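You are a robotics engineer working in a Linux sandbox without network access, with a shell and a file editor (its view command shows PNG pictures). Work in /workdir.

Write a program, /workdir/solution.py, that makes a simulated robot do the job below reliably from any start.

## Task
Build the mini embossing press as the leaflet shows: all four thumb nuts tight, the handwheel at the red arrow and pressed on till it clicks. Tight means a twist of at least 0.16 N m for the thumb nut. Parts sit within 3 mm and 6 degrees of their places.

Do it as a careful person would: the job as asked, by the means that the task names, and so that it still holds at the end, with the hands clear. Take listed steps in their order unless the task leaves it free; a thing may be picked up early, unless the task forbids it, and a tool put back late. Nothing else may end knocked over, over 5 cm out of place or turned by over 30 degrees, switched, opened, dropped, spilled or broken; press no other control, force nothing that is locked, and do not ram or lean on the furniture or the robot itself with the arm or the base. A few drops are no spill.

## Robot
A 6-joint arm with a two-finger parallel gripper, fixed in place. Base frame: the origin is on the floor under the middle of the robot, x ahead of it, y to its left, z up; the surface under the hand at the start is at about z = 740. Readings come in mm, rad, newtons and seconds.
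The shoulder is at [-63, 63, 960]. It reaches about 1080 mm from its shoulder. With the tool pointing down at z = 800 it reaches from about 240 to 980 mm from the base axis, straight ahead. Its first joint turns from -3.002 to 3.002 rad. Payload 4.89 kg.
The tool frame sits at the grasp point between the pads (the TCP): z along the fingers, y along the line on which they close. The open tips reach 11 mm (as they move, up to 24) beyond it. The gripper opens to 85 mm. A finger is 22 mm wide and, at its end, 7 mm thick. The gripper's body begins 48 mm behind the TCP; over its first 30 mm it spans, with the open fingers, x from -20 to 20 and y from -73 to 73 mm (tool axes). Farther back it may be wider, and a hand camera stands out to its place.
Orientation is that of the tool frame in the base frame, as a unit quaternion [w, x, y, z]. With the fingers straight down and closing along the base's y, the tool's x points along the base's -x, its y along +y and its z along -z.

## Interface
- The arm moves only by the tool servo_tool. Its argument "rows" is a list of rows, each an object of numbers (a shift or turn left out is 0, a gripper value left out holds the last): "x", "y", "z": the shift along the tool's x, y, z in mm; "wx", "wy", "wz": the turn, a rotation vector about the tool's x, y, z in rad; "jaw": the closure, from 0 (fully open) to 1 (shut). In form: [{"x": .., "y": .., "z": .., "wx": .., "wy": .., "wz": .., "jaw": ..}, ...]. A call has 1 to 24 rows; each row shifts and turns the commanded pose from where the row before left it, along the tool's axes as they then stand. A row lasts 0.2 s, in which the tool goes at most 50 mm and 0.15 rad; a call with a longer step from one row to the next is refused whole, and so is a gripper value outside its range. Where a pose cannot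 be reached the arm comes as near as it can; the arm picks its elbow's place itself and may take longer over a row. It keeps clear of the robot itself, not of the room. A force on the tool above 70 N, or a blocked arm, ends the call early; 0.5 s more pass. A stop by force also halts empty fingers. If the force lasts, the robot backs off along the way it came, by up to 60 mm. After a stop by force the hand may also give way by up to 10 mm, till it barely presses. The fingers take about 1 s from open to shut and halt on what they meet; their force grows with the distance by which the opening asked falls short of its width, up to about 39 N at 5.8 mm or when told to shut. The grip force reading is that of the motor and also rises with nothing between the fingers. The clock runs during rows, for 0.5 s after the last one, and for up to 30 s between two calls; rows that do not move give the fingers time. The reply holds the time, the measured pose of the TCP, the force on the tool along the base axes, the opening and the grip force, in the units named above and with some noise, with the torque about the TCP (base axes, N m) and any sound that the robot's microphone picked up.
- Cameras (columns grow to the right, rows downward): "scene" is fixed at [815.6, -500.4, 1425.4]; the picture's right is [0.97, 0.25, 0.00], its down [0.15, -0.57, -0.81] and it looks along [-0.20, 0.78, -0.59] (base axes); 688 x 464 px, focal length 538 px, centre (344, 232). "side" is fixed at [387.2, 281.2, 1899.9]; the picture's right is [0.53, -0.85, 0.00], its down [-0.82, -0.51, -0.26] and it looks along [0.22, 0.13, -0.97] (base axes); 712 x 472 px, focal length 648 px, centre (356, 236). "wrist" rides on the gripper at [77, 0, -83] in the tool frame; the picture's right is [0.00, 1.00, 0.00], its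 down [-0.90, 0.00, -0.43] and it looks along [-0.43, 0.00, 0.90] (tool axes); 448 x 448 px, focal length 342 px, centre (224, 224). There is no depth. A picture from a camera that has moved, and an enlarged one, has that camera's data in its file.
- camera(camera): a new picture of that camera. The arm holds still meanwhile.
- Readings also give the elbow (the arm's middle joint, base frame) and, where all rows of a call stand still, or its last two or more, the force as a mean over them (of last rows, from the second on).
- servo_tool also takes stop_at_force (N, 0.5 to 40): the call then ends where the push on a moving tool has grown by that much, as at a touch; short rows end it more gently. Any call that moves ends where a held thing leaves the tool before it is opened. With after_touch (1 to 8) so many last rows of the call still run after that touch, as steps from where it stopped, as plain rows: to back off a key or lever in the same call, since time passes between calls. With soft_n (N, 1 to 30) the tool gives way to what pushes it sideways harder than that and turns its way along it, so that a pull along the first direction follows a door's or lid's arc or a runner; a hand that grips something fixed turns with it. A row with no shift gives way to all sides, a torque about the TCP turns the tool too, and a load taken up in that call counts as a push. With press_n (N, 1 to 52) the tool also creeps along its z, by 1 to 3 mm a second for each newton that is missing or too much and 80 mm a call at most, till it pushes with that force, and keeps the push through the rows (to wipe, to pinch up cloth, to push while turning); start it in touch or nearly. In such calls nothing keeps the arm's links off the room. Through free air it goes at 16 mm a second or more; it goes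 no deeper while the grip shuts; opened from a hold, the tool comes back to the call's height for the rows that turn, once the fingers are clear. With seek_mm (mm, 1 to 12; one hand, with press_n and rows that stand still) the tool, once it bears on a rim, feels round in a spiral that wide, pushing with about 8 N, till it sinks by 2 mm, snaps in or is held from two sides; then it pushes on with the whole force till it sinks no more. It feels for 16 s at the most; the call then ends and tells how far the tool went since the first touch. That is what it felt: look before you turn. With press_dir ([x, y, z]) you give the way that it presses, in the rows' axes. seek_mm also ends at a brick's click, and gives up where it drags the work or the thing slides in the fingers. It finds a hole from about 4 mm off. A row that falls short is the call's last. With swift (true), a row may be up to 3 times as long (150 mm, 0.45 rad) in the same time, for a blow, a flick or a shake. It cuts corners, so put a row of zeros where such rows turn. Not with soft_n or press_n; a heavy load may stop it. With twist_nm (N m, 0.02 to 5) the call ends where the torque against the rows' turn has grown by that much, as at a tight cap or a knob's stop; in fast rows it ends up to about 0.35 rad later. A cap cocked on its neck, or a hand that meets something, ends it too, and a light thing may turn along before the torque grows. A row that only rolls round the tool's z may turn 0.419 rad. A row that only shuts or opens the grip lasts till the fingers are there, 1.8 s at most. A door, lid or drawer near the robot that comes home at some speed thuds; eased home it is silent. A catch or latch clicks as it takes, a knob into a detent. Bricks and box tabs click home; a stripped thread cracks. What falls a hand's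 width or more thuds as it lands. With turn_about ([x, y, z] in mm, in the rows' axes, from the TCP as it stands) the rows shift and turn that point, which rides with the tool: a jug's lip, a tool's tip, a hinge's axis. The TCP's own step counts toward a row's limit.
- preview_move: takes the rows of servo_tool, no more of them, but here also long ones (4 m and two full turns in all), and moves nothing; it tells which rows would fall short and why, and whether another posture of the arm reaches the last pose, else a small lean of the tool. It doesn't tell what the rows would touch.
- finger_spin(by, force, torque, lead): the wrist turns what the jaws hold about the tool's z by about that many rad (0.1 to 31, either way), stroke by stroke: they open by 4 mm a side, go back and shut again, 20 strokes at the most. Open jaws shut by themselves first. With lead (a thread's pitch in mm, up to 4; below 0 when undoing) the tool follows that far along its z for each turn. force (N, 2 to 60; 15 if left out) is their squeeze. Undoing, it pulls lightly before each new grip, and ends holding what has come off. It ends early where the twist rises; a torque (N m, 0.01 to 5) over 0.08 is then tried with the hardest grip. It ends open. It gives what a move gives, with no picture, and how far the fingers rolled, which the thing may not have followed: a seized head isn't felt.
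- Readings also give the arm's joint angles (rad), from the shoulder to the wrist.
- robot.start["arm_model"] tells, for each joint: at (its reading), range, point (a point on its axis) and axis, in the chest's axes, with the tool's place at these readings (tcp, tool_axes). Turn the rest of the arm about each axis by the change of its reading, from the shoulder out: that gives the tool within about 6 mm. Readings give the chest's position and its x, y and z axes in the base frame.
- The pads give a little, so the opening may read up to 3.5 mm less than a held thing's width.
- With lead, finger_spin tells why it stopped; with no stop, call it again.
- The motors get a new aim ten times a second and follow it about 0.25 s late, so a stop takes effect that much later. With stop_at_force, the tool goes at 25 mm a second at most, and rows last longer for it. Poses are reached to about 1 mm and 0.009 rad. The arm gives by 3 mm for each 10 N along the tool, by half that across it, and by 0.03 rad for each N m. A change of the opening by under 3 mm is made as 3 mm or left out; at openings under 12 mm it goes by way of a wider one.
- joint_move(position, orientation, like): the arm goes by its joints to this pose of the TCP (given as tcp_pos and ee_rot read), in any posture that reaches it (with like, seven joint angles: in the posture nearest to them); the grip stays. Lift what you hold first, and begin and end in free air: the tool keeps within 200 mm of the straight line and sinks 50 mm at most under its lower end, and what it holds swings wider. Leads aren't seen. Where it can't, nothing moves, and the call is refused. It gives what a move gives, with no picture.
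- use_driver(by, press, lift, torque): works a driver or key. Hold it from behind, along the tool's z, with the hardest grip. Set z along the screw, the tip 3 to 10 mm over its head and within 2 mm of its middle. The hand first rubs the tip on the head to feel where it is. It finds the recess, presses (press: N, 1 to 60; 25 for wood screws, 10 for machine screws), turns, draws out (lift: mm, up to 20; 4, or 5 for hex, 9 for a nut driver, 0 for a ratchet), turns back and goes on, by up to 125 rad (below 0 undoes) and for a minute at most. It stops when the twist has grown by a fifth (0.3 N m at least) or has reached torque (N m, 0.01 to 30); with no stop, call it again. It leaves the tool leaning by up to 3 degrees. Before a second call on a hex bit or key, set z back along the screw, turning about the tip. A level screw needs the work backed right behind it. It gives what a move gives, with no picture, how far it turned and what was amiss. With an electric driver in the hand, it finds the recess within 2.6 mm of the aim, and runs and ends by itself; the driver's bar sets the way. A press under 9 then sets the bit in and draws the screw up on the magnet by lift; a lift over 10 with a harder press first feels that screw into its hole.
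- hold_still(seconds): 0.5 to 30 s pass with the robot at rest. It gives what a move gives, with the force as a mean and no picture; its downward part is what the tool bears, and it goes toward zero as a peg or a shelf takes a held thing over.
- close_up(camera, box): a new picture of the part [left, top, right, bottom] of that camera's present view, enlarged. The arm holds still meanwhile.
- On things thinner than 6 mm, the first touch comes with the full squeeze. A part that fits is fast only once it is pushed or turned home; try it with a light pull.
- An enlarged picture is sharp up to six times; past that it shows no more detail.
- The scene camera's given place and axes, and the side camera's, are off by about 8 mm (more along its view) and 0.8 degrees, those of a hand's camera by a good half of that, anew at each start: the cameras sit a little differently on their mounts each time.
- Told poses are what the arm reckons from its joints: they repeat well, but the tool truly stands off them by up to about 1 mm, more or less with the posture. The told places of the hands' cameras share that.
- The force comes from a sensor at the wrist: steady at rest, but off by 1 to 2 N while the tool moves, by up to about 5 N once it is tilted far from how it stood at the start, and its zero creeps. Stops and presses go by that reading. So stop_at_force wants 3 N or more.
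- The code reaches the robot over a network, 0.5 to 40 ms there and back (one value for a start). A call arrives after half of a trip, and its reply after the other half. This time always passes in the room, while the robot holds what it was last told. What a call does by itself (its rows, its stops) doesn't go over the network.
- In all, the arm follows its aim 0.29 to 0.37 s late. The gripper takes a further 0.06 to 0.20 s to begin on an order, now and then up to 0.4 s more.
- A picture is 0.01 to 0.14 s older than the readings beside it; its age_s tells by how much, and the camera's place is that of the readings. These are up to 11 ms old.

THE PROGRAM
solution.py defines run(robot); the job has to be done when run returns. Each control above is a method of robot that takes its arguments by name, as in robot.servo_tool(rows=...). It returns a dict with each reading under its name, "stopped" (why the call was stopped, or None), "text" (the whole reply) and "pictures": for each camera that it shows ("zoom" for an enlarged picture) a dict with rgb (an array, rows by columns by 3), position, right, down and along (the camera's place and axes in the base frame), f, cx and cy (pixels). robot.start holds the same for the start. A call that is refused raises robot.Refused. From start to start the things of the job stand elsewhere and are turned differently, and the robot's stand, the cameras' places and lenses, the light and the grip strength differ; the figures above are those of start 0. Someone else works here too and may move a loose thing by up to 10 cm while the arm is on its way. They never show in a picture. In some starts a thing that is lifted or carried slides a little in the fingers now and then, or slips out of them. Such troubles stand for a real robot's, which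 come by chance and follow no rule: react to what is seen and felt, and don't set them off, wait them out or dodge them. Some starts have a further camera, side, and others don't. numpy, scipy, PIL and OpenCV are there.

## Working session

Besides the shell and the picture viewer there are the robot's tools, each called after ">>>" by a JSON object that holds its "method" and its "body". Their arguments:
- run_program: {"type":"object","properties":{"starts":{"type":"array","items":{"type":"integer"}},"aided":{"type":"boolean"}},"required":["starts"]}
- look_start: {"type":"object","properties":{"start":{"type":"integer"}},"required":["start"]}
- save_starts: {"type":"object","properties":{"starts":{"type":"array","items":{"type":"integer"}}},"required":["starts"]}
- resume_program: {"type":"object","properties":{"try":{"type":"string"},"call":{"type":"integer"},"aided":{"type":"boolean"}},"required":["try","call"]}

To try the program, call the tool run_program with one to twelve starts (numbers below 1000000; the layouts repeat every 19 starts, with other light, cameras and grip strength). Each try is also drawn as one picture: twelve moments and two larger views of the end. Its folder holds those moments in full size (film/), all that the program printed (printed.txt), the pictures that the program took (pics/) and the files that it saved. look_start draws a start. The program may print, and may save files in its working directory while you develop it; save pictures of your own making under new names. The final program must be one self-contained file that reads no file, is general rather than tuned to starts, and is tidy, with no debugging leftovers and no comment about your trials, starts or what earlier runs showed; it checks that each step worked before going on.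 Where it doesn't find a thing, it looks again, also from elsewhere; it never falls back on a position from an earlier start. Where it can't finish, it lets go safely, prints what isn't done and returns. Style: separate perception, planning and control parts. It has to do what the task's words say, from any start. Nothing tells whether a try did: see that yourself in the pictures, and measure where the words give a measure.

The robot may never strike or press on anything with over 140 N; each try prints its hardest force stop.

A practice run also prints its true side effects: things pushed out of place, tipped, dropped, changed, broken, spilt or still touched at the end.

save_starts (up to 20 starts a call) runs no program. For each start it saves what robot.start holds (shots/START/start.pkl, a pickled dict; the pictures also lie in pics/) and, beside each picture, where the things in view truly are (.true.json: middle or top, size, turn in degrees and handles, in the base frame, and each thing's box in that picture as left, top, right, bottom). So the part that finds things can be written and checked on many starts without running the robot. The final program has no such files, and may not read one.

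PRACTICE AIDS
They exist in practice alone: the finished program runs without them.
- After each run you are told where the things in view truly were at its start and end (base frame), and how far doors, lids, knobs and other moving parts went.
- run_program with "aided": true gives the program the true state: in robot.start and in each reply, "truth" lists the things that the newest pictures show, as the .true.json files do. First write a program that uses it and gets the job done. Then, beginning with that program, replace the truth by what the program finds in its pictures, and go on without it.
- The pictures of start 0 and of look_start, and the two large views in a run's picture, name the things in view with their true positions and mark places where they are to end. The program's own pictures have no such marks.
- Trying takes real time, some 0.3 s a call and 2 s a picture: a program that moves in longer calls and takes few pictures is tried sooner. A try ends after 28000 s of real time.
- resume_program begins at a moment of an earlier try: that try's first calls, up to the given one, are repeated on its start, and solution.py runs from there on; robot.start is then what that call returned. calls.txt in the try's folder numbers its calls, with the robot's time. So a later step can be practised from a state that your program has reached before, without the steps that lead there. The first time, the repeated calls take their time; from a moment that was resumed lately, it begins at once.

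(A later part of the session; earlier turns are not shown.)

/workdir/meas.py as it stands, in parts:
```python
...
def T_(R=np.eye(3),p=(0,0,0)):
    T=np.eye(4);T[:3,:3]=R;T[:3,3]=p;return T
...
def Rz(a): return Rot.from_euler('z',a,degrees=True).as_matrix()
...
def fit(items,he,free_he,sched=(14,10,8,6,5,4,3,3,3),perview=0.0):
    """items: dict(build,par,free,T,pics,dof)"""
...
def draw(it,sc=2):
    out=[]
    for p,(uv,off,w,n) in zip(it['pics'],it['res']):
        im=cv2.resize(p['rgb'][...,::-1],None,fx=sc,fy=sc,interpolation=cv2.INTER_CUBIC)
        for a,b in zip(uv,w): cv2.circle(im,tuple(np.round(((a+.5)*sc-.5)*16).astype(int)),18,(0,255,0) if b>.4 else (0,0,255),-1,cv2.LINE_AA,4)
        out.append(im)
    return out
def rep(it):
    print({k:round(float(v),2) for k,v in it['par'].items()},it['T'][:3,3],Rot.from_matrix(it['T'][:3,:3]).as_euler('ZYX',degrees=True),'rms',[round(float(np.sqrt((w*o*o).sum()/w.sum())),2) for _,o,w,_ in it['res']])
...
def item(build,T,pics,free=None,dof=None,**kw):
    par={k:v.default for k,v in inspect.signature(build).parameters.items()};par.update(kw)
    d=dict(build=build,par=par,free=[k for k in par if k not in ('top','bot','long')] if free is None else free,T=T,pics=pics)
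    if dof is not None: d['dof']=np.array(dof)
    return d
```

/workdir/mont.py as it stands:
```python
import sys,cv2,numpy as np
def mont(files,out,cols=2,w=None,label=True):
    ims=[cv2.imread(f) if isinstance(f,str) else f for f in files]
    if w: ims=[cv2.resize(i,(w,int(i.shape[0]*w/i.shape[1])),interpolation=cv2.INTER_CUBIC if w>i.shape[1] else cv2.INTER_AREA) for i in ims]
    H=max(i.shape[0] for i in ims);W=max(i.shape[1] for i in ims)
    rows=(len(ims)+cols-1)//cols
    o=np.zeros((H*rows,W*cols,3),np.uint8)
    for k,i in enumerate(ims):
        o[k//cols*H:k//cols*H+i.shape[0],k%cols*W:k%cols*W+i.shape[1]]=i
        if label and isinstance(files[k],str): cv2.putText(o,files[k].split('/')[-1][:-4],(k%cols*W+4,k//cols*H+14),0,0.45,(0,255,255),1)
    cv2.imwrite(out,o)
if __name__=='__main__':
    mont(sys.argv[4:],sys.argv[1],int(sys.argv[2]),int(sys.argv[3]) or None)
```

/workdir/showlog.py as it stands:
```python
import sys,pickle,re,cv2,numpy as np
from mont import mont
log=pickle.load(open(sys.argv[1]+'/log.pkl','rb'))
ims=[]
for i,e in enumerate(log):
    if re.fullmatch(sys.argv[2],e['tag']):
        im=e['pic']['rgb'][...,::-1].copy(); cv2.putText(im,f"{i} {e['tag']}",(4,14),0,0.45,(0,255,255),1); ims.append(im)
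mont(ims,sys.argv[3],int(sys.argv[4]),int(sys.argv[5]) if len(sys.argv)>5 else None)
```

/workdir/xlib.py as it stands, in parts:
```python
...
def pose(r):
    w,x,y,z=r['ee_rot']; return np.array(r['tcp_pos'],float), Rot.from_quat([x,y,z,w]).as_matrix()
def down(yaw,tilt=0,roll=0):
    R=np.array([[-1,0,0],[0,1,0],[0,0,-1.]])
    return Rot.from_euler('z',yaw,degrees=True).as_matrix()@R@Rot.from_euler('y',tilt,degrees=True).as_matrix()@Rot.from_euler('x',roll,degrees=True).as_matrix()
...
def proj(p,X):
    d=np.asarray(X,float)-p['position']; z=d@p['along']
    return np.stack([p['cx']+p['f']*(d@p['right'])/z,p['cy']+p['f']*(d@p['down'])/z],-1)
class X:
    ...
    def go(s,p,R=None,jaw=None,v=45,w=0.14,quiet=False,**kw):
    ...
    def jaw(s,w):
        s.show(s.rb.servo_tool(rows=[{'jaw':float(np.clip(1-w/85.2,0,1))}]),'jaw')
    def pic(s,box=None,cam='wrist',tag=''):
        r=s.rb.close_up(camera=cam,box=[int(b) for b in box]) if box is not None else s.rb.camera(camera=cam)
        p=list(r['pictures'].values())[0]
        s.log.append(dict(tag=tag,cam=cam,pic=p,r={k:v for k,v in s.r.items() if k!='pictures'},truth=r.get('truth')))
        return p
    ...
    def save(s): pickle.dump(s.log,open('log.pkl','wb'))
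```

View /workdir/v/a.png

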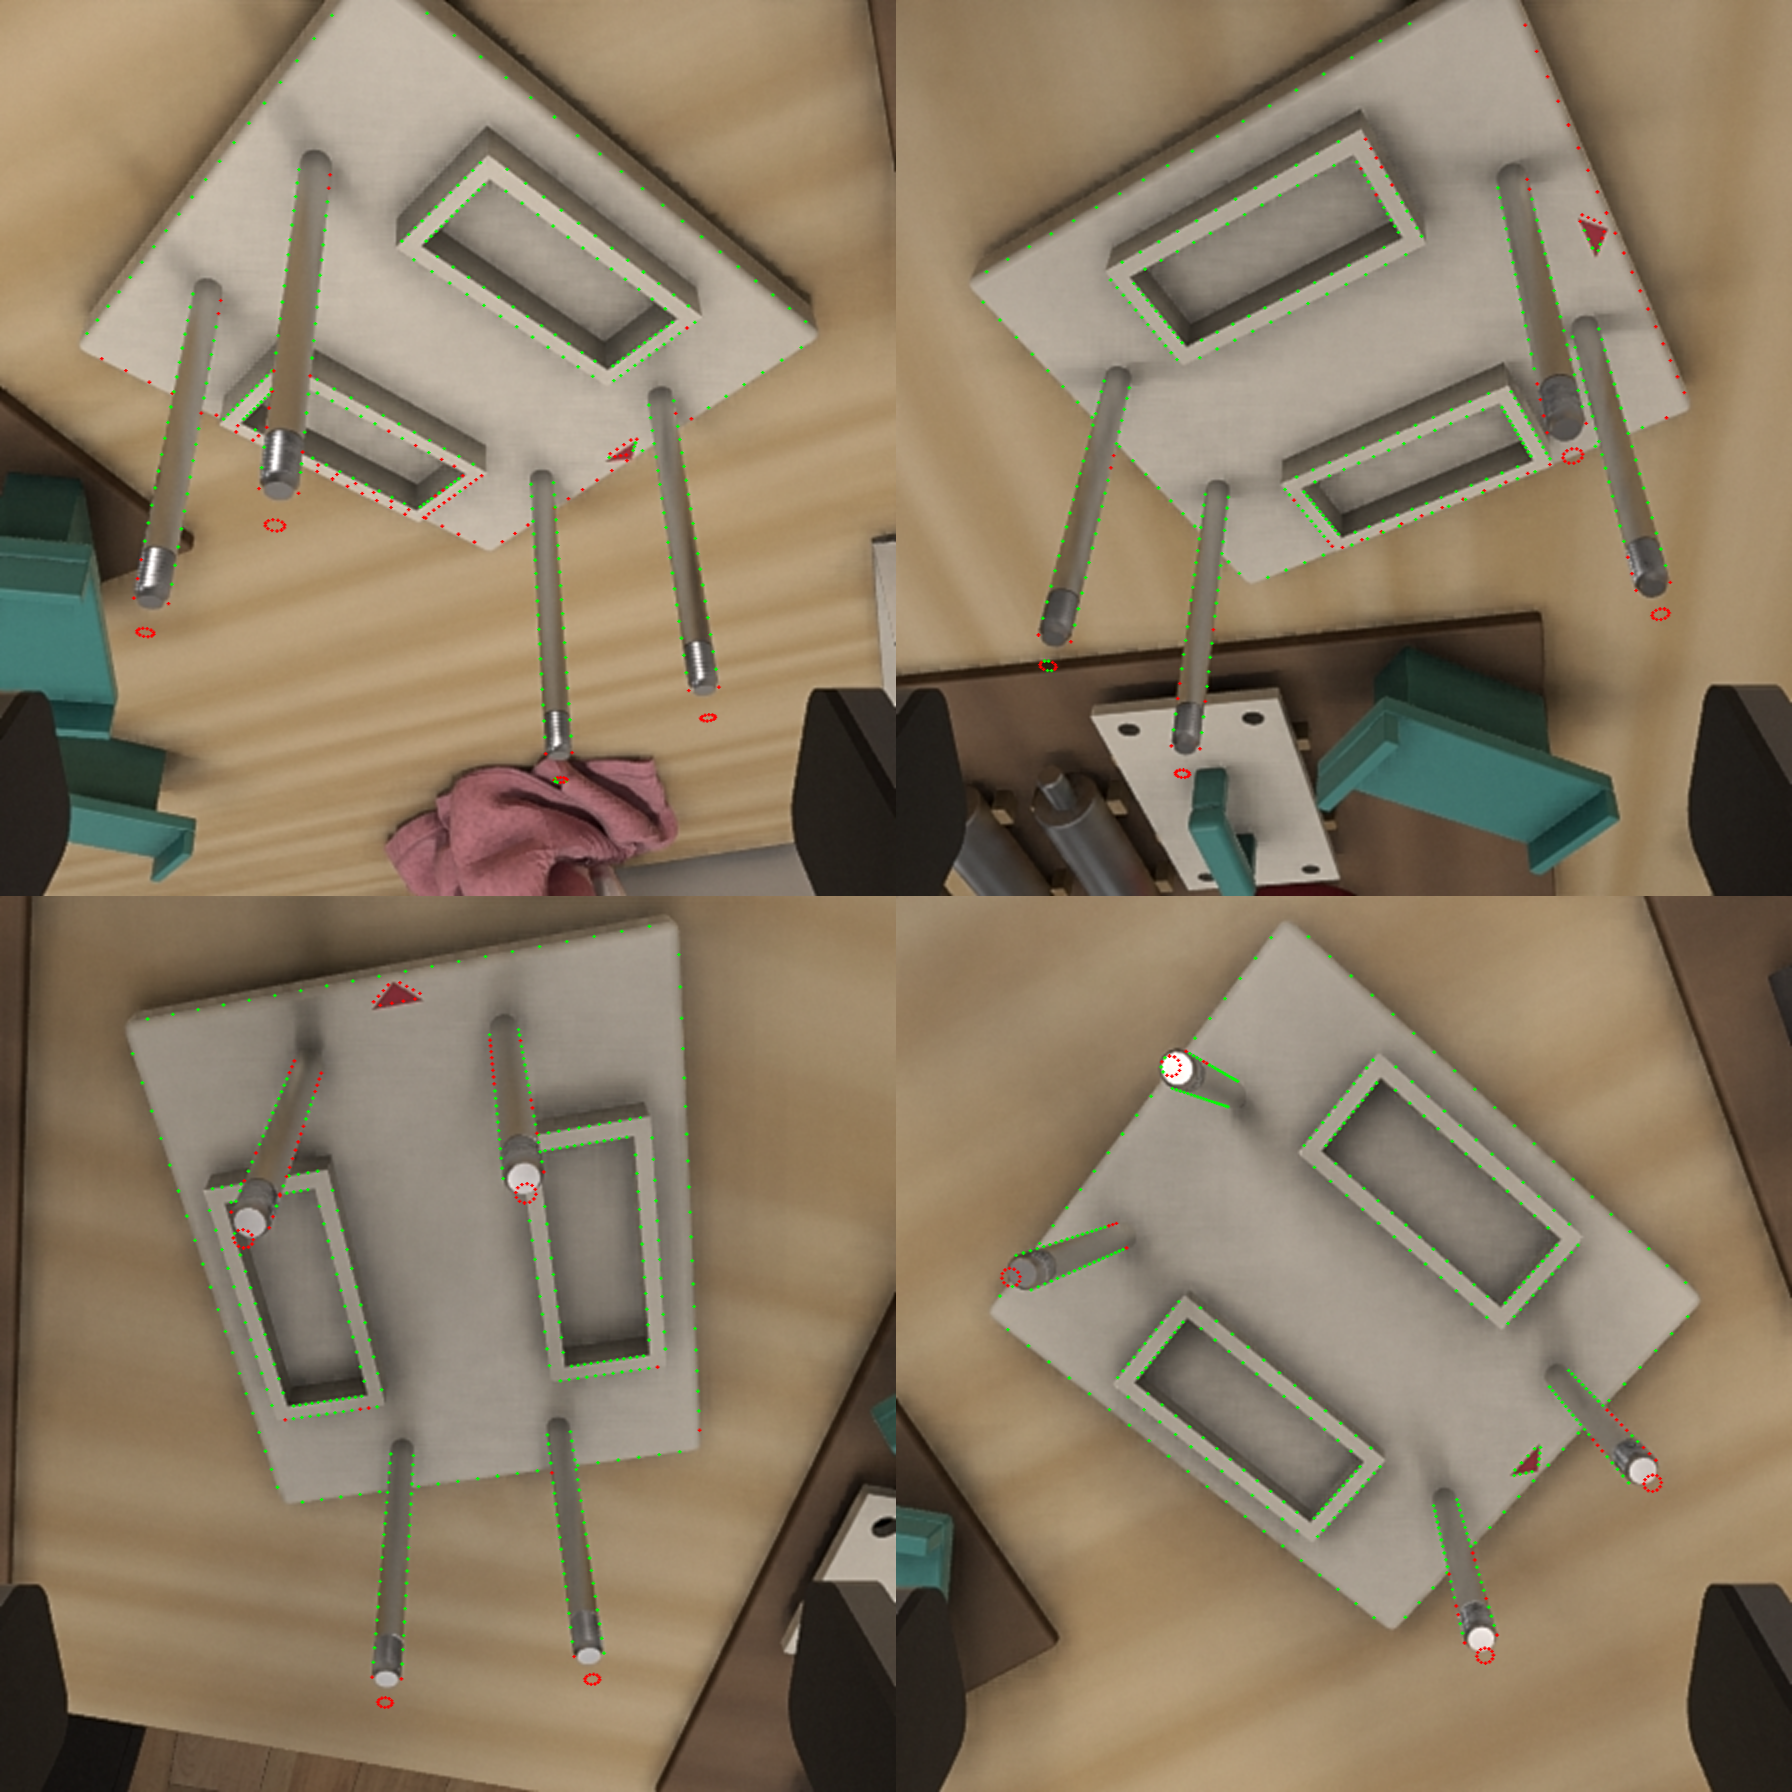

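```bash
cd /workdir; cat > m1.py <<'EOF'
from meas import *
from mont import mont
log=pickle.load(open('runs/004_start0/log.pkl','rb'))
G=lambda t:[e['pic'] for e in log if e['tag']==t]
P2=[1,1,0,0,0,1]
he=np.r_[4.3,5.6,-5,np.radians([-.29,-.64,.33])]
fb=['hy','hr','nr']
its=[item(block,T_(Rz(-45),(570,516,765)),G('footz'),fb,dof=P2,hy=27),item(block,T_(Rz(-45),(528,559,765)),G('pinkz'),fb,dof=P2,bot=1,hy=27),item(block,T_(Rz(-135),(463,535,757)),G('capz'),fb,dof=P2,h=9,top=0,bot=1,hy=27)]
he=fit(its,he,True,(20,14,10,8,6,5,4,3,3),perview=0.2)
print(he[:3],he[3:]*57.3)
for it in its: rep(it); print(np.array(it['pv'])[:,:3].ravel())
its+=[item(base,T_(Rz(69),(682.5,397.3,740)),G('basez'),dof=P2,px=66,py=27,sx=40,sy0=27,sy1=63,sw=5,sh=24,ph=121,aw=7)]
he=fit(its,he,True,(8,6,5,4,3,3,3),perview=0.2)
print(he[:3],he[3:]*57.3)
for it in its: rep(it); print(np.array(it['pv'])[:,:3].ravel())
np.save('he0.npy',he)
ims=draw(its[3])[:2]
Ry=lambda a:Rot.from_euler('y',a,degrees=True).as_matrix()
o=[item(nut,T_(Rz(-135),(419,617,755.5)),G('nutz'),dof=P2),
 item(roller,T_(Rz(-41),(753-15*.755,36+15*.656,763)),G('longz')+G('tipz')[1:],dof=[1,1,0,0,0,1]),
 item(roller,T_(Rz(-41),(779,89,763)),G('shortz'),['r','a','jr','e0','e1','ch'],dof=[1,1,0,0,0,1],e1=76,long=0),
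 item(plate,T_(Rz(-41),(798,170,758)),G('platez'),dof=P2,px=66,py=27),
 item(table,T_(Rz(-170),(833,290,748)),G('tablez'),dof=P2),
 item(wheel,T_(Rz(-41),(908,70,748)),G('wheelz'),dof=P2)]
for it in o:
    fit([it],he,False,(30,20,14,10,8,6,5,4,3,3),perview=0.2); rep(it); ims+=draw(it)[:2]
mont(ims,'v/a.png',4,480)
EOF
time python3 m1.py
```

```text
[ 4.27  7.12 -7.86] [-0.11 -0.55  0.35]
{'w': 9.0, 'l': 38.0, 'h': 17.0, 'hy': 27.14, 'hr': 4.77, 'nr': 6.63, 'top': 1.0, 'bot': 0.0} [570.3  516.71 765.  ] [-45.11   0.     0.  ] rms [0.26, 0.3, 0.32]
[ 0.01  0.12  0.08  0.29  0.08  0.01 -0.03 -0.41 -0.05]
{'w': 9.0, 'l': 38.0, 'h': 17.0, 'hy': 27.16, 'hr': 4.74, 'nr': 6.49, 'top': 1.0, 'bot': 1.0} [527.94 559.46 765.  ] [-45.11  -0.     0.  ] rms [0.26, 0.22, 0.23]
[-0.09  0.41  0.09 -0.08  0.05 -0.08  0.08 -0.21  0.09]
{'w': 9.0, 'l': 38.0, 'h': 9.0, 'hy': 27.19, 'hr': 4.84, 'nr': 6.52, 'top': 0.0, 'bot': 1.0} [463.58 535.83 757.  ] [-135.03    0.     -0.  ] rms [0.41, 0.33, 0.4]
[ 0.06  0.34  0.13  0.05 -0.1  -0.21 -0.29 -0.27 -0.06]
[ 4.1   6.64 -7.85] [-0.24 -0.56  0.27]
{'w': 9.0, 'l': 38.0, 'h': 17.0, 'hy': 27.16, 'hr': 4.77, 'nr': 6.66, 'top': 1.0, 'bot': 0.0} [570.37 516.48 765.  ] [-45.05   0.     0.  ] rms [0.26, 0.3, 0.31]
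[ 0.03  0.06  0.09  0.37  0.19  0.03  0.01 -0.49 -0.08]
{'w': 9.0, 'l': 38.0, 'h': 17.0, 'hy': 27.17, 'hr': 4.74, 'nr': 6.49, 'top': 1.0, 'bot': 1.0} [528.01 559.24 765.  ] [-45.05  -0.     0.  ] rms [0.27, 0.23, 0.23]
[-0.06  0.37  0.1   0.    0.15 -0.04  0.12 -0.29  0.04]
{'w': 9.0, 'l': 38.0, 'h': 9.0, 'hy': 27.19, 'hr': 4.84, 'nr': 6.53, 'top': 0.0, 'bot': 1.0} [463.67 535.62 757.  ] [-134.95    0.     -0.  ] rms [0.39, 0.3, 0.39]
[ 0.1   0.29  0.13  0.14  0.02 -0.18 -0.25 -0.35 -0.08]
{'a': 84.84, 'b': 74.82, 'h': 14.13, 'px': 66.26, 'py': 27.07, 'pr': 3.92, 'ph': 121.49, 'tr': 2.96, 'sx': 40.22, 'sy0': 27.0, 'sy1': 63.3, 'sw': 4.82, 'sh': 27.79, 'ax0': 77.3, 'ax1': 83.38, 'aw': 6.16} [682.83 397.51 740.  ] [69.22 -0.   -0.  ] rms [0.43, 0.21, 0.18, 0.16, 0.22]
[ 0.1  -0.35 -0.09 -0.17  0.17  0.3  -0.08 -0.04 -0.14 -0.02 -0.01 -0.03 -0.27  0.29 -0.04]
{'r': 13.62, 'h': 7.38, 'hr': 4.3} [419.37 617.13 755.5 ] [-135.06    0.      0.  ] rms [0.24, 0.16, 0.1]
{'r': 15.11, 'a': 53.85, 'jr': 6.02, 'e0': 75.53, 'e1': 92.57, 'tr': 5.01, 'e2': 106.76, 'ch': 0.98, 'long': 1.0} [740.85  46.84 763.  ] [-41.39  -0.     0.  ] rms [0.24, 0.28, 0.33, 0.48, 0.2, 0.31]
{'r': 15.08, 'a': 54.04, 'jr': 5.88, 'e0': 75.33, 'e1': 76.66, 'tr': 5.0, 'e2': 106.0, 'ch': 0.61, 'long': 0.0} [778.9   89.64 763.  ] [-41.29   0.    -0.  ] rms [0.3, 0.28, 0.27, 0.37]
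{'a': 78.34, 'b': 40.19, 'h': 5.7, 'px': 66.3, 'py': 27.13, 'hr': 4.72, 'ha': 33.34, 'hb': 7.57, 'z0': 26.86, 'z1': 35.63} [798.33 170.49 758.  ] [-41.38  -0.     0.  ] rms [0.23, 0.21, 0.29, 0.21]
{'a': 54.11, 'b': 25.92, 'z0': 40.94, 'z1': 47.74, 'z2': 60.94, 'fw': 5.51, 'fa': 35.06, 'fb': 12.91} [833.18 290.6  748.  ] [-170.35    0.     -0.  ] rms [0.31, 0.31, 0.33, 0.32]
{'R': 40.76, 'h': 13.1, 'ri': 34.01, 'ro': 40.15, 'hr': 13.54, 'hh': 30.53, 'ht': 11.65, 'px': 33.95, 'pr': 5.52, 'ph': 39.88, 'pt': 4.46, 'd': 7.46} [908.65  71.01 748.  ] [-45.46  -0.     0.  ] rms [0.5, 0.41, 0.49, 0.47]
real	0m6.010s
user	0m8.073s
sys	0m0.310s
```

View /workdir/v/a.png

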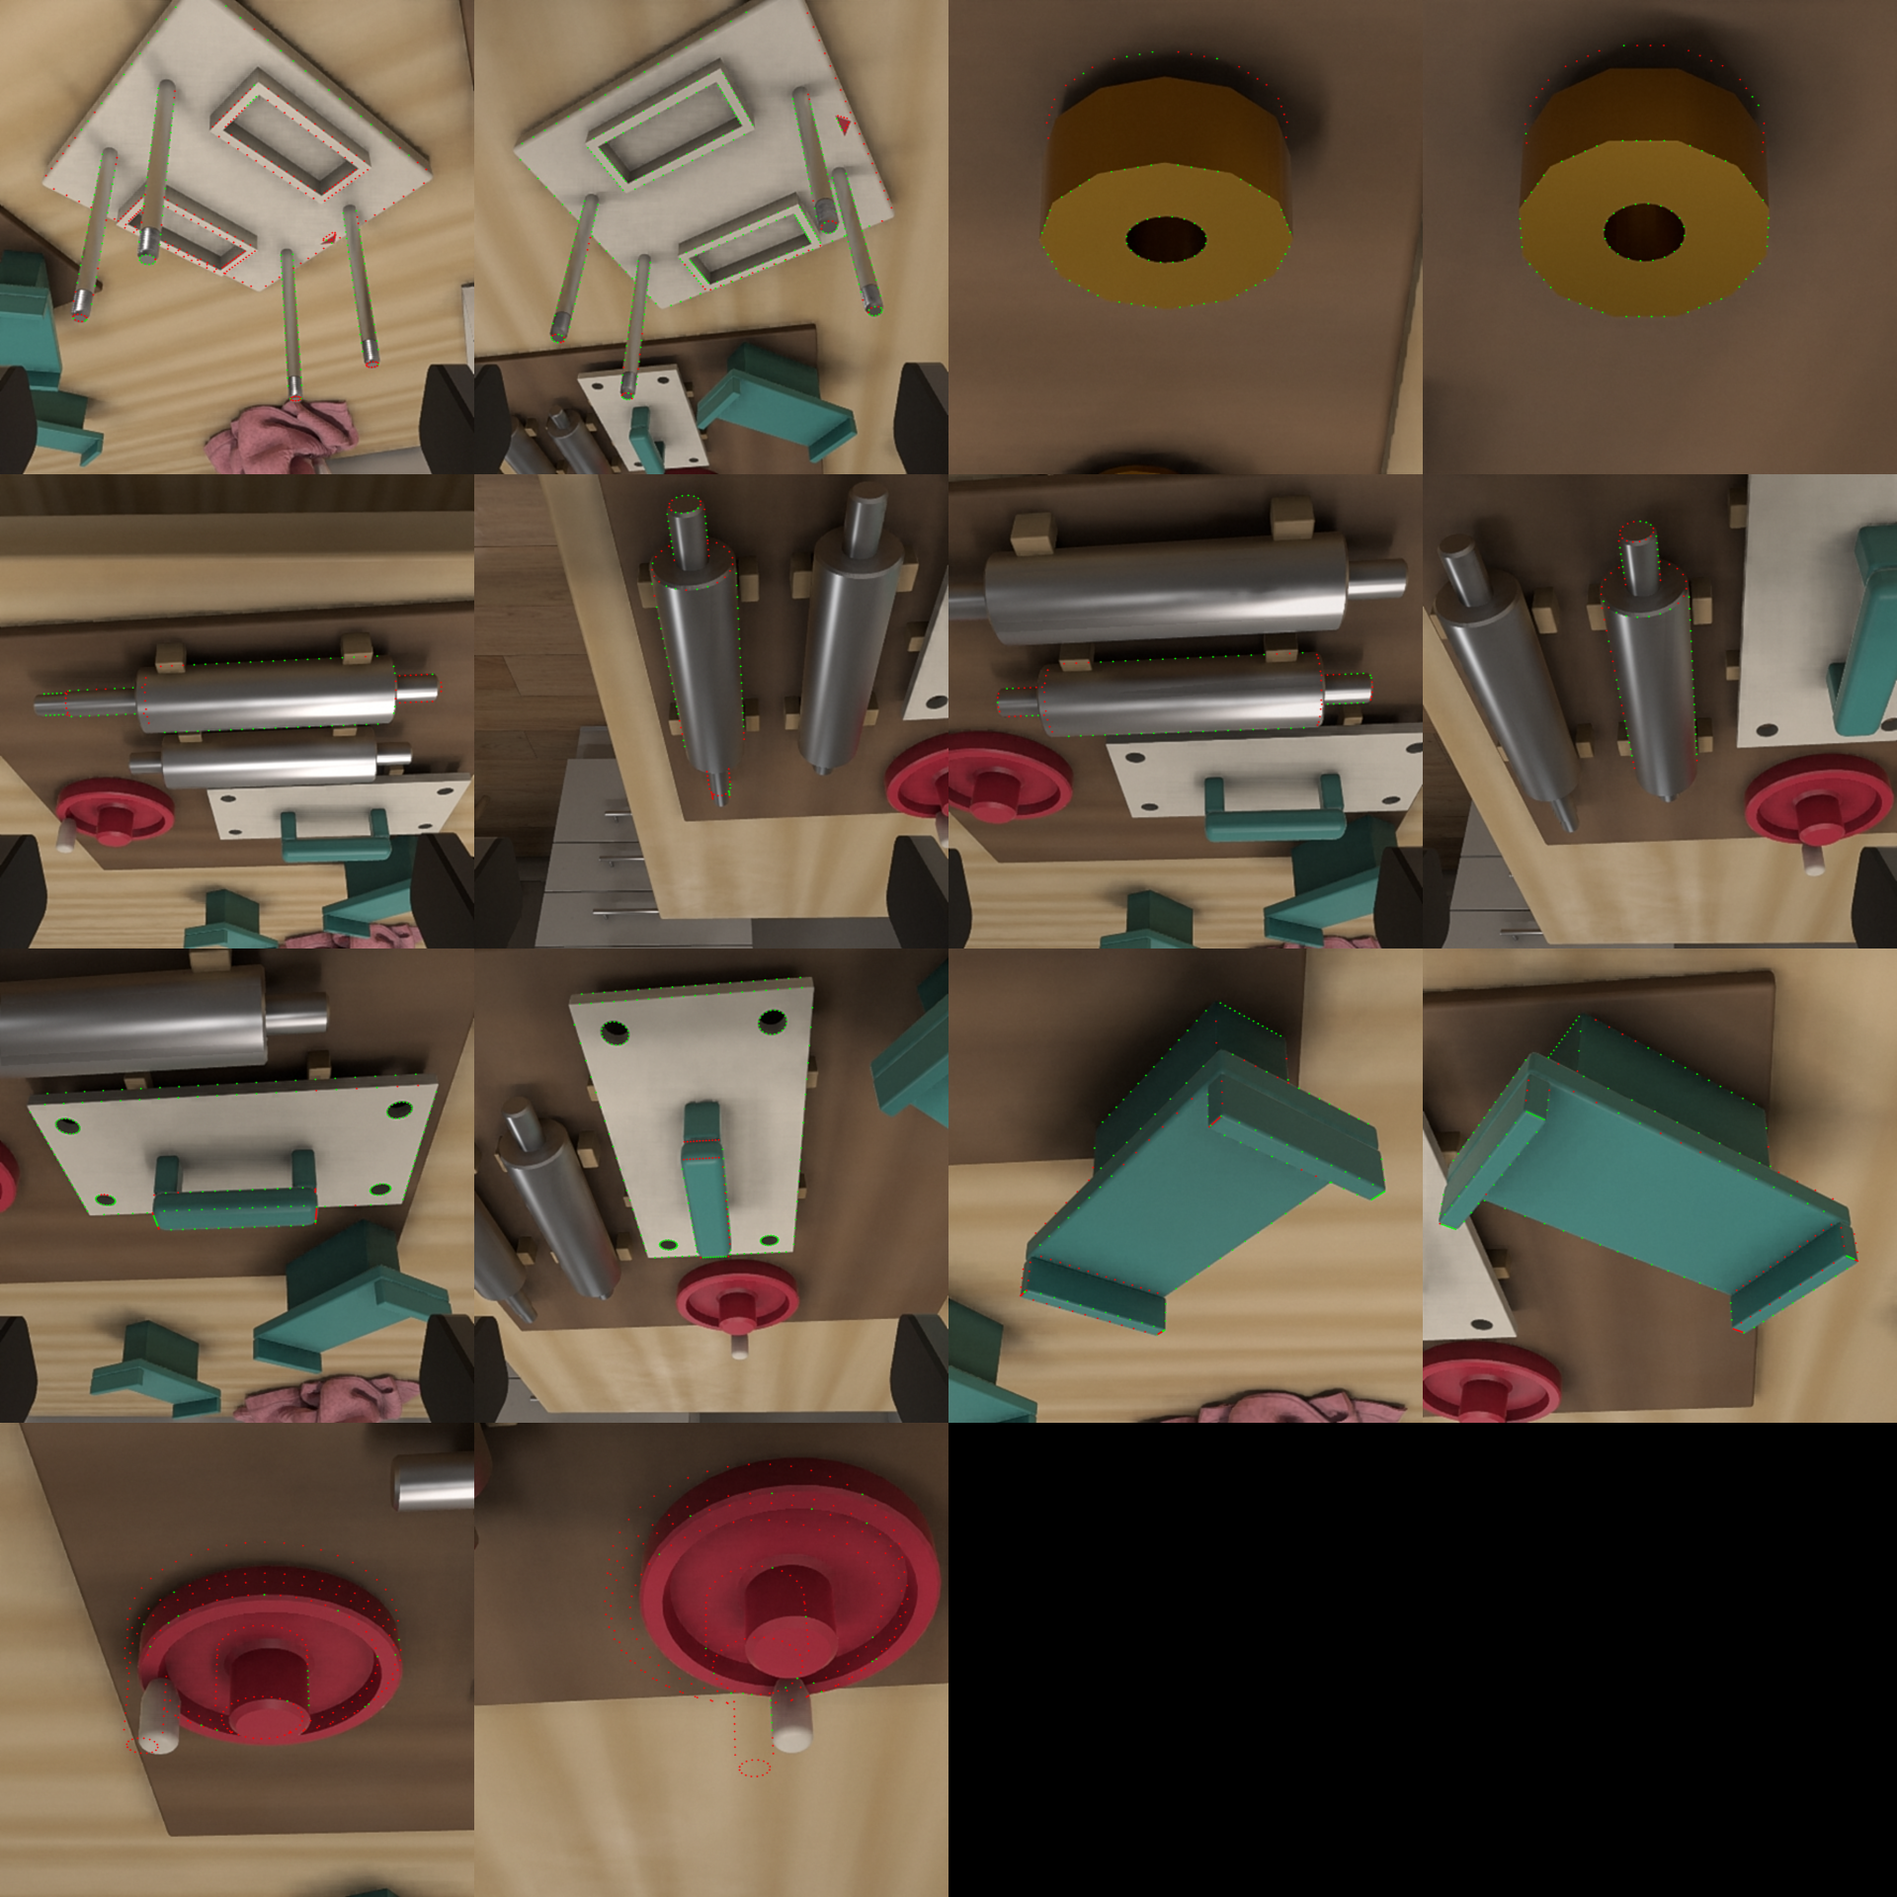

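```bash
cd /workdir; cat > solution.py <<'EOF'
import sys; sys.path.insert(0,'/workdir')
from xlib import *
def run(robot):
    x=X(robot)
    x.go([600,300,950],down(20))
    def seq(key,step,n,pre=[],post=[]):
        o=[];p0,R0=pose(robot.hold_still(seconds=0.5))
        for i in range(n):
            r=robot.servo_tool(rows=pre+[{key:step}]+post);p,R=pose(r)
            o.append(np.r_[R0.T@(p-p0),Rot.from_matrix(R0.T@R).as_rotvec()*57.3])
        print(key,step,pre,post);print(np.array(o).T)
        robot.servo_tool(rows=[{key:-step*n}])
    seq('x',0.25,10);seq('y',0.25,10);seq('z',1,10);seq('wz',0.002,10)
    seq('x',0.25,8,[{'z':-5}],[{'z':5}]);seq('x',0,8,[{'z':-5}],[{'z':5}]);seq('x',0,8,[{'z':-20}],[{'z':20},{}, {}])
    # nut
    def show(tag,half=50):
        p=x.pic(cam='scene');c=proj(p,x.p)
        x.pic([c[0]-half,c[1]-half*.7,c[0]+half,c[1]+half*.7],cam='scene',tag=tag);x.pic(tag=tag+'w')
    x.go([419.3,617.1,850],down(45),jaw=0.5);x.go([419.3,617.1,775]);x.jaw(0);x.go([419.3,617.1,900])
    x.go([700,0,1000],down(-75));x.go([780,-200,1150],down(-75,-80));show('nut',40)
    x.go([700,0,1000],down(-75));x.go([419.3,617.1,900],down(45));x.go([419.3,617.1,775.5]);x.jaw(42);x.go([419.3,617.1,900])
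    W=np.array([915.5,60,0])
    x.go(W+[0,0,900],down(45));x.pic(tag='ww');
    # base push
    B=np.array([682.7,397.4,0]);u=np.array([np.cos(np.radians(69.2)),np.sin(np.radians(69.2)),0])
    x.go(B-105*u+[0,0,900],down(69.2),jaw=1);x.go(B-105*u+[0,0,770])
    x.go(B-80*u+[0,0,770],v=2,stop_at_force=10)
    x.show(robot.hold_still(seconds=0.5))
    for i in range(4):
        x.go(x.p+u*2,v=2);
    x.go(x.p-u*20);x.go(x.p+[0,0,150])
    x.save()
EOF
```

```text
(no output)
```

>>> {"method": "run_program", "body": {"starts": [0], "aided": true}}

```text
start 0: the program ran to its end; ended at 127 s after 105 calls; force stops 0; side effects: none; picture: runs/005_start0/film.png
truly, at the start (base frame, mm): press base middle [682.0, 397.0, 801.0], turned 69.0 degrees; foot bearing middle [486.0, 443.0, 765.0], turned -64.0 degrees; foot bearing middle [570.0, 516.0, 765.0], turned -45.0 degrees; double bearing middle [325.0, 420.0, 749.0], turned -135.0 degrees; double bearing middle [528.0, 559.0, 765.0], turned -45.0 degrees; bearing cap middle [463.0, 535.0, 757.0], turned -135.0 degrees; bearing cap middle [598.0, 632.0, 753.0], turned -65.0 degrees; long drive roller middle [753.0, 36.0, 763.0], turned 49.0 degrees; short idle roller middle [779.0, 89.0, 763.0], turned 49.0 degrees; feed table middle [833.0, 290.0, 779.0], turned -170.0 degrees; feed table middle [1047.0, 320.0, 771.0], turned -102.0 degrees; handle plate middle [798.0, 170.0, 776.0], turned -41.0 degrees; thumb nut middle [353.0, 528.0, 755.0], turned -153.0 degrees; thumb nut middle [373.0, 571.0, 755.0], turned -135.0 degrees; thumb nut middle [419.0, 617.0, 755.0], turned -135.0 degrees; thumb nut middle [482.0, 673.0, 755.0], turned 48.0 degrees
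truly, at the end (base frame, mm): press base middle [683.0, 401.0, 801.0], turned 69.0 degrees; foot bearing middle [486.0, 443.0, 765.0], turned -64.0 degrees; foot bearing middle [570.0, 516.0, 765.0], turned -45.0 degrees; double bearing middle [325.0, 420.0, 749.0], turned -135.0 degrees; double bearing middle [528.0, 559.0, 765.0], turned -45.0 degrees; bearing cap middle [463.0, 535.0, 757.0], turned -135.0 degrees; bearing cap middle [598.0, 632.0, 753.0], turned -65.0 degrees; long drive roller middle [753.0, 36.0, 763.0], turned 49.0 degrees; short idle roller middle [779.0, 89.0, 763.0], turned 49.0 degrees; feed table middle [833.0, 290.0, 779.0], turned -170.0 degrees; feed table middle [1047.0, 320.0, 771.0], turned -102.0 degrees; handle plate middle [798.0, 170.0, 776.0], turned -41.0 degrees; thumb nut middle [353.0, 528.0, 755.0], turned -152.0 degrees; thumb nut middle [373.0, 571.0, 755.0], turned -135.0 degrees; thumb nut middle [419.0, 616.0, 755.0], turned -135.0 degrees; thumb nut middle [482.0, 673.0, 755.0], turned 48.0 degrees
6.6 []
go [ 780. -200. 1150.] err [2.  0.4 0.3] [-0.06  0.16  0.25] None F [0.7, -5.1, 2.8] [0.54, 0.22, 0.14] w 26.8 t 99.2 []
go [ 700.    0. 1000.] err [1.  0.1 0.3] [-0.18  0.14  0.11] None F [0.1, -0.1, 0.0] [0.04, 0.03, 0.01] w 26.8 t 102.1 []
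go [419.3 617.1 900. ] err [-0.1 -0.8  0.5] [ 0.26 -0.02  0.13] None F [0.7, -0.2, -0.7] [0.03, 0.1, -0.02] w 26.8 t 106.1 []
go [419.3 617.1 775.5] err [ 0.6 -0.6  0.6] [0.11 0.04 0.13] None F [0.2, 0.1, 0.0] [-0.02, 0.04, 0.02] w 26.8 t 107.4 []
jaw [419.9, 616.5, 776.1] [0.0, -0.384, 0.924, 0.001] None F [0.3, 0.1, 0.7] [0.0, 0.05, 0.02] w 41.6 0.0 t 108.7 ['mean force: [0.26, 0.03, 0.58]']
go [419.3 617.1 900. ] err [ 0.4 -0.6  0.4] [0.11 0.04 0.13] None F [0.4, 0.0, 0.0] [0.0, 0.07, -0.01] w 42.0 t 110.0 []
go [915.5  60.  900. ] err [1.6 0.7 0.8] [0.21 0.09 0.13] None F [-0.1, -0.3, 0.5] [0.02, 0.01, -0.01] w 41.6 t 114.1 []
go [645.41 299.24 900.  ] err [ 1.19 -0.24  0.7 ] [-0.06 -0.32  0.02] None F [0.3, -0.2, 0.4] [0.05, 0.06, 0.02] w 0.0 t 116.6 []
go [645.41 299.24 770.  ] err [0.79 0.26 1.  ] [-0.07  0.09  0.12] None F [0.0, 0.6, 0.1] [-0.07, 0.03, 0.03] w 0.0 t 117.9 []
go [654.29 322.61 770.  ] err [ -4.89 -15.61   0.6 ] [-0.29  0.22  0.02] stopped in row 8: the force on the tool changed by as much as was asked; the commanded pose now lies on the row's line, as far along as the tool got F [0.0, -1.3, 0.0] [0.0, 0.01, -0.01] w 0.0 t 120.0 ["stopped in row 8: the force on the tool changed by as much as was asked; the commanded pose now lies on the row's line, as far along as the tool got"]
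 [649.4, 307.0, 770.6] [-0.003, -0.568, 0.823, -0.001] None F [0.1, -0.6, -0.1] [-0.01, 0.02, 0.0] w 0.0 29.3 t 121.0 ['mean force: [0.16, -0.85, -0.03]']
go [650.11 308.87 770.6 ] err [-0.71 -1.97  0.  ] [ 0.07 -0.09  0.  ] None F [-1.5, -6.8, 1.0] [-0.08, 0.05, 0.0] w 0.0 t 121.8 []
go [650.82 310.74 770.6 ] err [-1.42 -3.74  0.  ] [ 0.09  0.07 -0.  ] None F [-4.2, -10.4, 1.9] [-0.11, 0.09, 0.02] w 0.0 t 122.7 []
go [650.11 308.87 770.6 ] err [-0.21 -0.47 -0.2 ] [-0.09 -0.07  0.  ] None F [-5.5, -12.6, 2.1] [-0.19, 0.11, 0.03] w 0.0 t 123.6 []
go [650.82 310.74 770.6 ] err [ 0.08 -0.24 -0.2 ] [-0.09 -0.07  0.09] None F [-5.2, -11.7, 1.1] [-0.18, 0.15, -0.01] w 0.0 t 124.5 []
go [643.72 292.04 770.6 ] err [1.58 4.06 0.2 ] [ 0.42 -0.41  0.09] None F [0.4, 0.4, 0.2] [-0.1, 0.1, 0.03] w 0.0 t 125.4 []
go [645.3 296.1 920.8] err [-0.4  0.4 -0.3] [0. 0. 0.] None F [0.5, 0.5, -0.2] [-0.07, 0.1, -0.01] w 0.0 t 126.9 []
```

```bash
cd /workdir; d=$(ls -d runs/* | tail -1); cat $d/printed.txt | head -58; python3 showlog.py $d '.+' v/a.png 3; sed -i 's/(908,70,748)/(915,64,748)/; s/Rz(-41),(915/Rz(-45),(915/' m1.py; python3 m1.py | tail -1
```

```text
go [600. 300. 950.] err [ 0.2 -0.7  0.6] [-0.23 -0.04 -0.19] None F [0.3, 0.2, 0.3] [-0.04, 0.05, 0.01] w 85.2 t 2.9 []
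x 0.25 [] []
[[ 0.    0.    0.    0.    1.08  1.08  1.08  1.08  1.08  2.25]
 [ 0.    0.    0.    0.   -0.04 -0.04 -0.04 -0.04 -0.04 -0.04]
 [ 0.    0.    0.    0.   -0.   -0.   -0.   -0.   -0.    0.1 ]
 [ 0.    0.    0.    0.    0.    0.    0.    0.    0.    0.  ]
 [ 0.    0.    0.    0.    0.    0.    0.    0.    0.    0.  ]
 [ 0.    0.    0.    0.    0.    0.    0.    0.    0.    0.  ]]
y 0.25 [] []
[[-0.09  0.    0.    0.   -0.09  0.07  0.04  0.04  0.04  0.04]
 [ 1.13  1.17  1.17  1.17  1.13  2.15  2.25  2.24  2.25  2.24]
 [-0.51 -0.41 -0.51 -0.41 -0.51 -0.31 -0.21 -0.31 -0.21 -0.31]
 [ 0.    0.    0.    0.    0.    0.    0.    0.    0.    0.  ]
 [ 0.    0.    0.    0.    0.    0.    0.    0.    0.    0.  ]
 [ 0.    0.    0.    0.    0.    0.    0.    0.    0.    0.  ]]
z 1 [] []
[[-0.07  0.03  0.12 -0.03  0.03  0.03 -0.03  0.07 -0.03 -0.09]
 [ 0.19  0.23  0.28  0.12  0.25  0.26  0.14  0.18  0.15  0.35]
 [ 1.    2.    3.3   4.3   5.2   6.2   7.    8.2   9.3  10.4 ]
 [ 0.    0.    0.    0.    0.    0.    0.    0.    0.    0.  ]
 [ 0.    0.    0.    0.    0.    0.    0.    0.    0.    0.  ]
 [ 0.    0.    0.    0.    0.    0.    0.    0.    0.    0.  ]]
wz 0.002 [] []
[[ 0.    0.    0.    0.    0.    0.    0.    0.    0.    0.  ]
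 [ 0.    0.    0.    0.    0.    0.    0.    0.    0.    0.  ]
 [ 0.    0.    0.    0.    0.    0.    0.    0.    0.    0.  ]
 [ 0.    0.    0.    0.    0.    0.    0.    0.    0.   -0.02]
 [ 0.    0.    0.    0.    0.    0.    0.    0.    0.    0.12]
 [ 0.    0.    0.    0.    0.    0.47  0.47  0.47  0.47  1.05]]
x 0.25 [{'z': -5}] [{'z': 5}]
[[-0.13  0.38  0.28  0.25  0.66  0.66  1.32  1.22]
 [ 0.06  0.14  0.1   0.2   0.24  0.24  0.48  0.44]
 [-0.3  -0.3  -0.5   0.1  -0.5  -0.4  -0.1  -0.6 ]
 [ 0.    0.    0.    0.    0.    0.    0.    0.  ]
 [ 0.    0.    0.    0.    0.    0.    0.    0.  ]
 [ 0.    0.    0.    0.    0.    0.    0.    0.  ]]
x 0 [{'z': -5}] [{'z': 5}]
[[-0.13  0.38  0.28  0.09  0.   -0.13 -0.22  0.79]
 [ 0.06  0.14  0.11  0.03 -0.    0.06  0.03  0.18]
 [ 0.7   0.6   0.5  -0.3  -0.2  -0.1  -0.    0.7 ]
 [ 0.    0.    0.    0.    0.    0.    0.    0.  ]
 [ 0.    0.    0.    0.    0.    0.    0.    0.  ]
 [ 0.    0.    0.    0.    0.    0.    0.    0.  ]]
x 0 [{'z': -20}] [{'z': 20}, {}, {}]
[[-0.28 -0.35 -0.48 -0.66 -0.48 -0.42 -0.42 -0.42]
 [-0.11 -1.09 -1.03 -1.1  -1.03 -0.9  -0.9  -0.9 ]
 [-0.9  -0.29 -0.09 -0.69 -0.59 -0.4  -0.5  -0.4 ]
 [ 0.    0.    0.    0.    0.    0.    0.    0.  ]
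 [ 0.    0.    0.    0.    0.    0.    0.    0.  ]
 [ 0.    0.    0.    0.    0.    0.    0.    0.  ]]
go [419.3 617.1 850. ] err [-0.2 -0.4  0.5] [ 0.04 -0.11  0.18] None F [0.3, 0.0, 0.0] [-0.02, 0.03, 0.02] w 42.8 t 88.8 []
go [419.3 617.1 775. ] err [0.6 0.  0.8] [-0.17 -0.19  0.13] None F [0.4, -0.2, 0.0] [0.02, 0.06, 0.0] w 42.8 t 89.9 []
jaw [419.9, 616.7, 775.7] [0.001, -0.384, 0.924, -0.001] None F [0.4, 0.6, 0.8] [0.02, 0.04, 0.0] w 26.8 39.2 t 91.4 ['mean force: [0.42, 0.37, 0.61]']
go [419.3 617.1 900. ] err [ 0.4 -0.6  0.5] [-0.17 -0.19  0.13] None F [0.4, 0.1, -0.1] [-0.02, 0.04, 0.01] w 26.8 t 92.7 []
go [ 700.    0. 1000.] err [ 1.6 -0.7 -0.3] [-0.09  0.07  0.21] None F [0.0, 0.2, -0.2] [-0.06, -0.01, 0.01] w 26.8 t 96.6 []
go [ 780. -200. 1150.] err [2.  0.4 0.3] [-0.06  0.16  0.25] None F [0.7, -5.1, 2.8] [0.54, 0.22, 0.14] w 26.8 t 99.2 []
go [ 700.    0. 1000.] err [1.  0.1 0.3] [-0.18  0.14  0.11] None F [0.1, -0.1, 0.0] [0.04, 0.03, 0.01] w 26.8 t 102.1 []
go [419.3 617.1 900. ] err [-0.1 -0.8  0.5] [ 0.26 -0.02  0.13] None F [0.7, -0.2, -0.7] [0.03, 0.1, -0.02] w 26.8 t 106.1 []
{'R': 41.32, 'h': 12.71, 'ri': 34.09, 'ro': 40.25, 'hr': 12.93, 'hh': 28.75, 'ht': 11.65, 'px': 34.31, 'pr': 6.57, 'ph': 41.09, 'pt': 3.58, 'd': 4.3} [915.03  64.99 748.  ] [-46.61   0.    -0.  ] rms [0.46, 0.48, 0.56, 0.53]
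```

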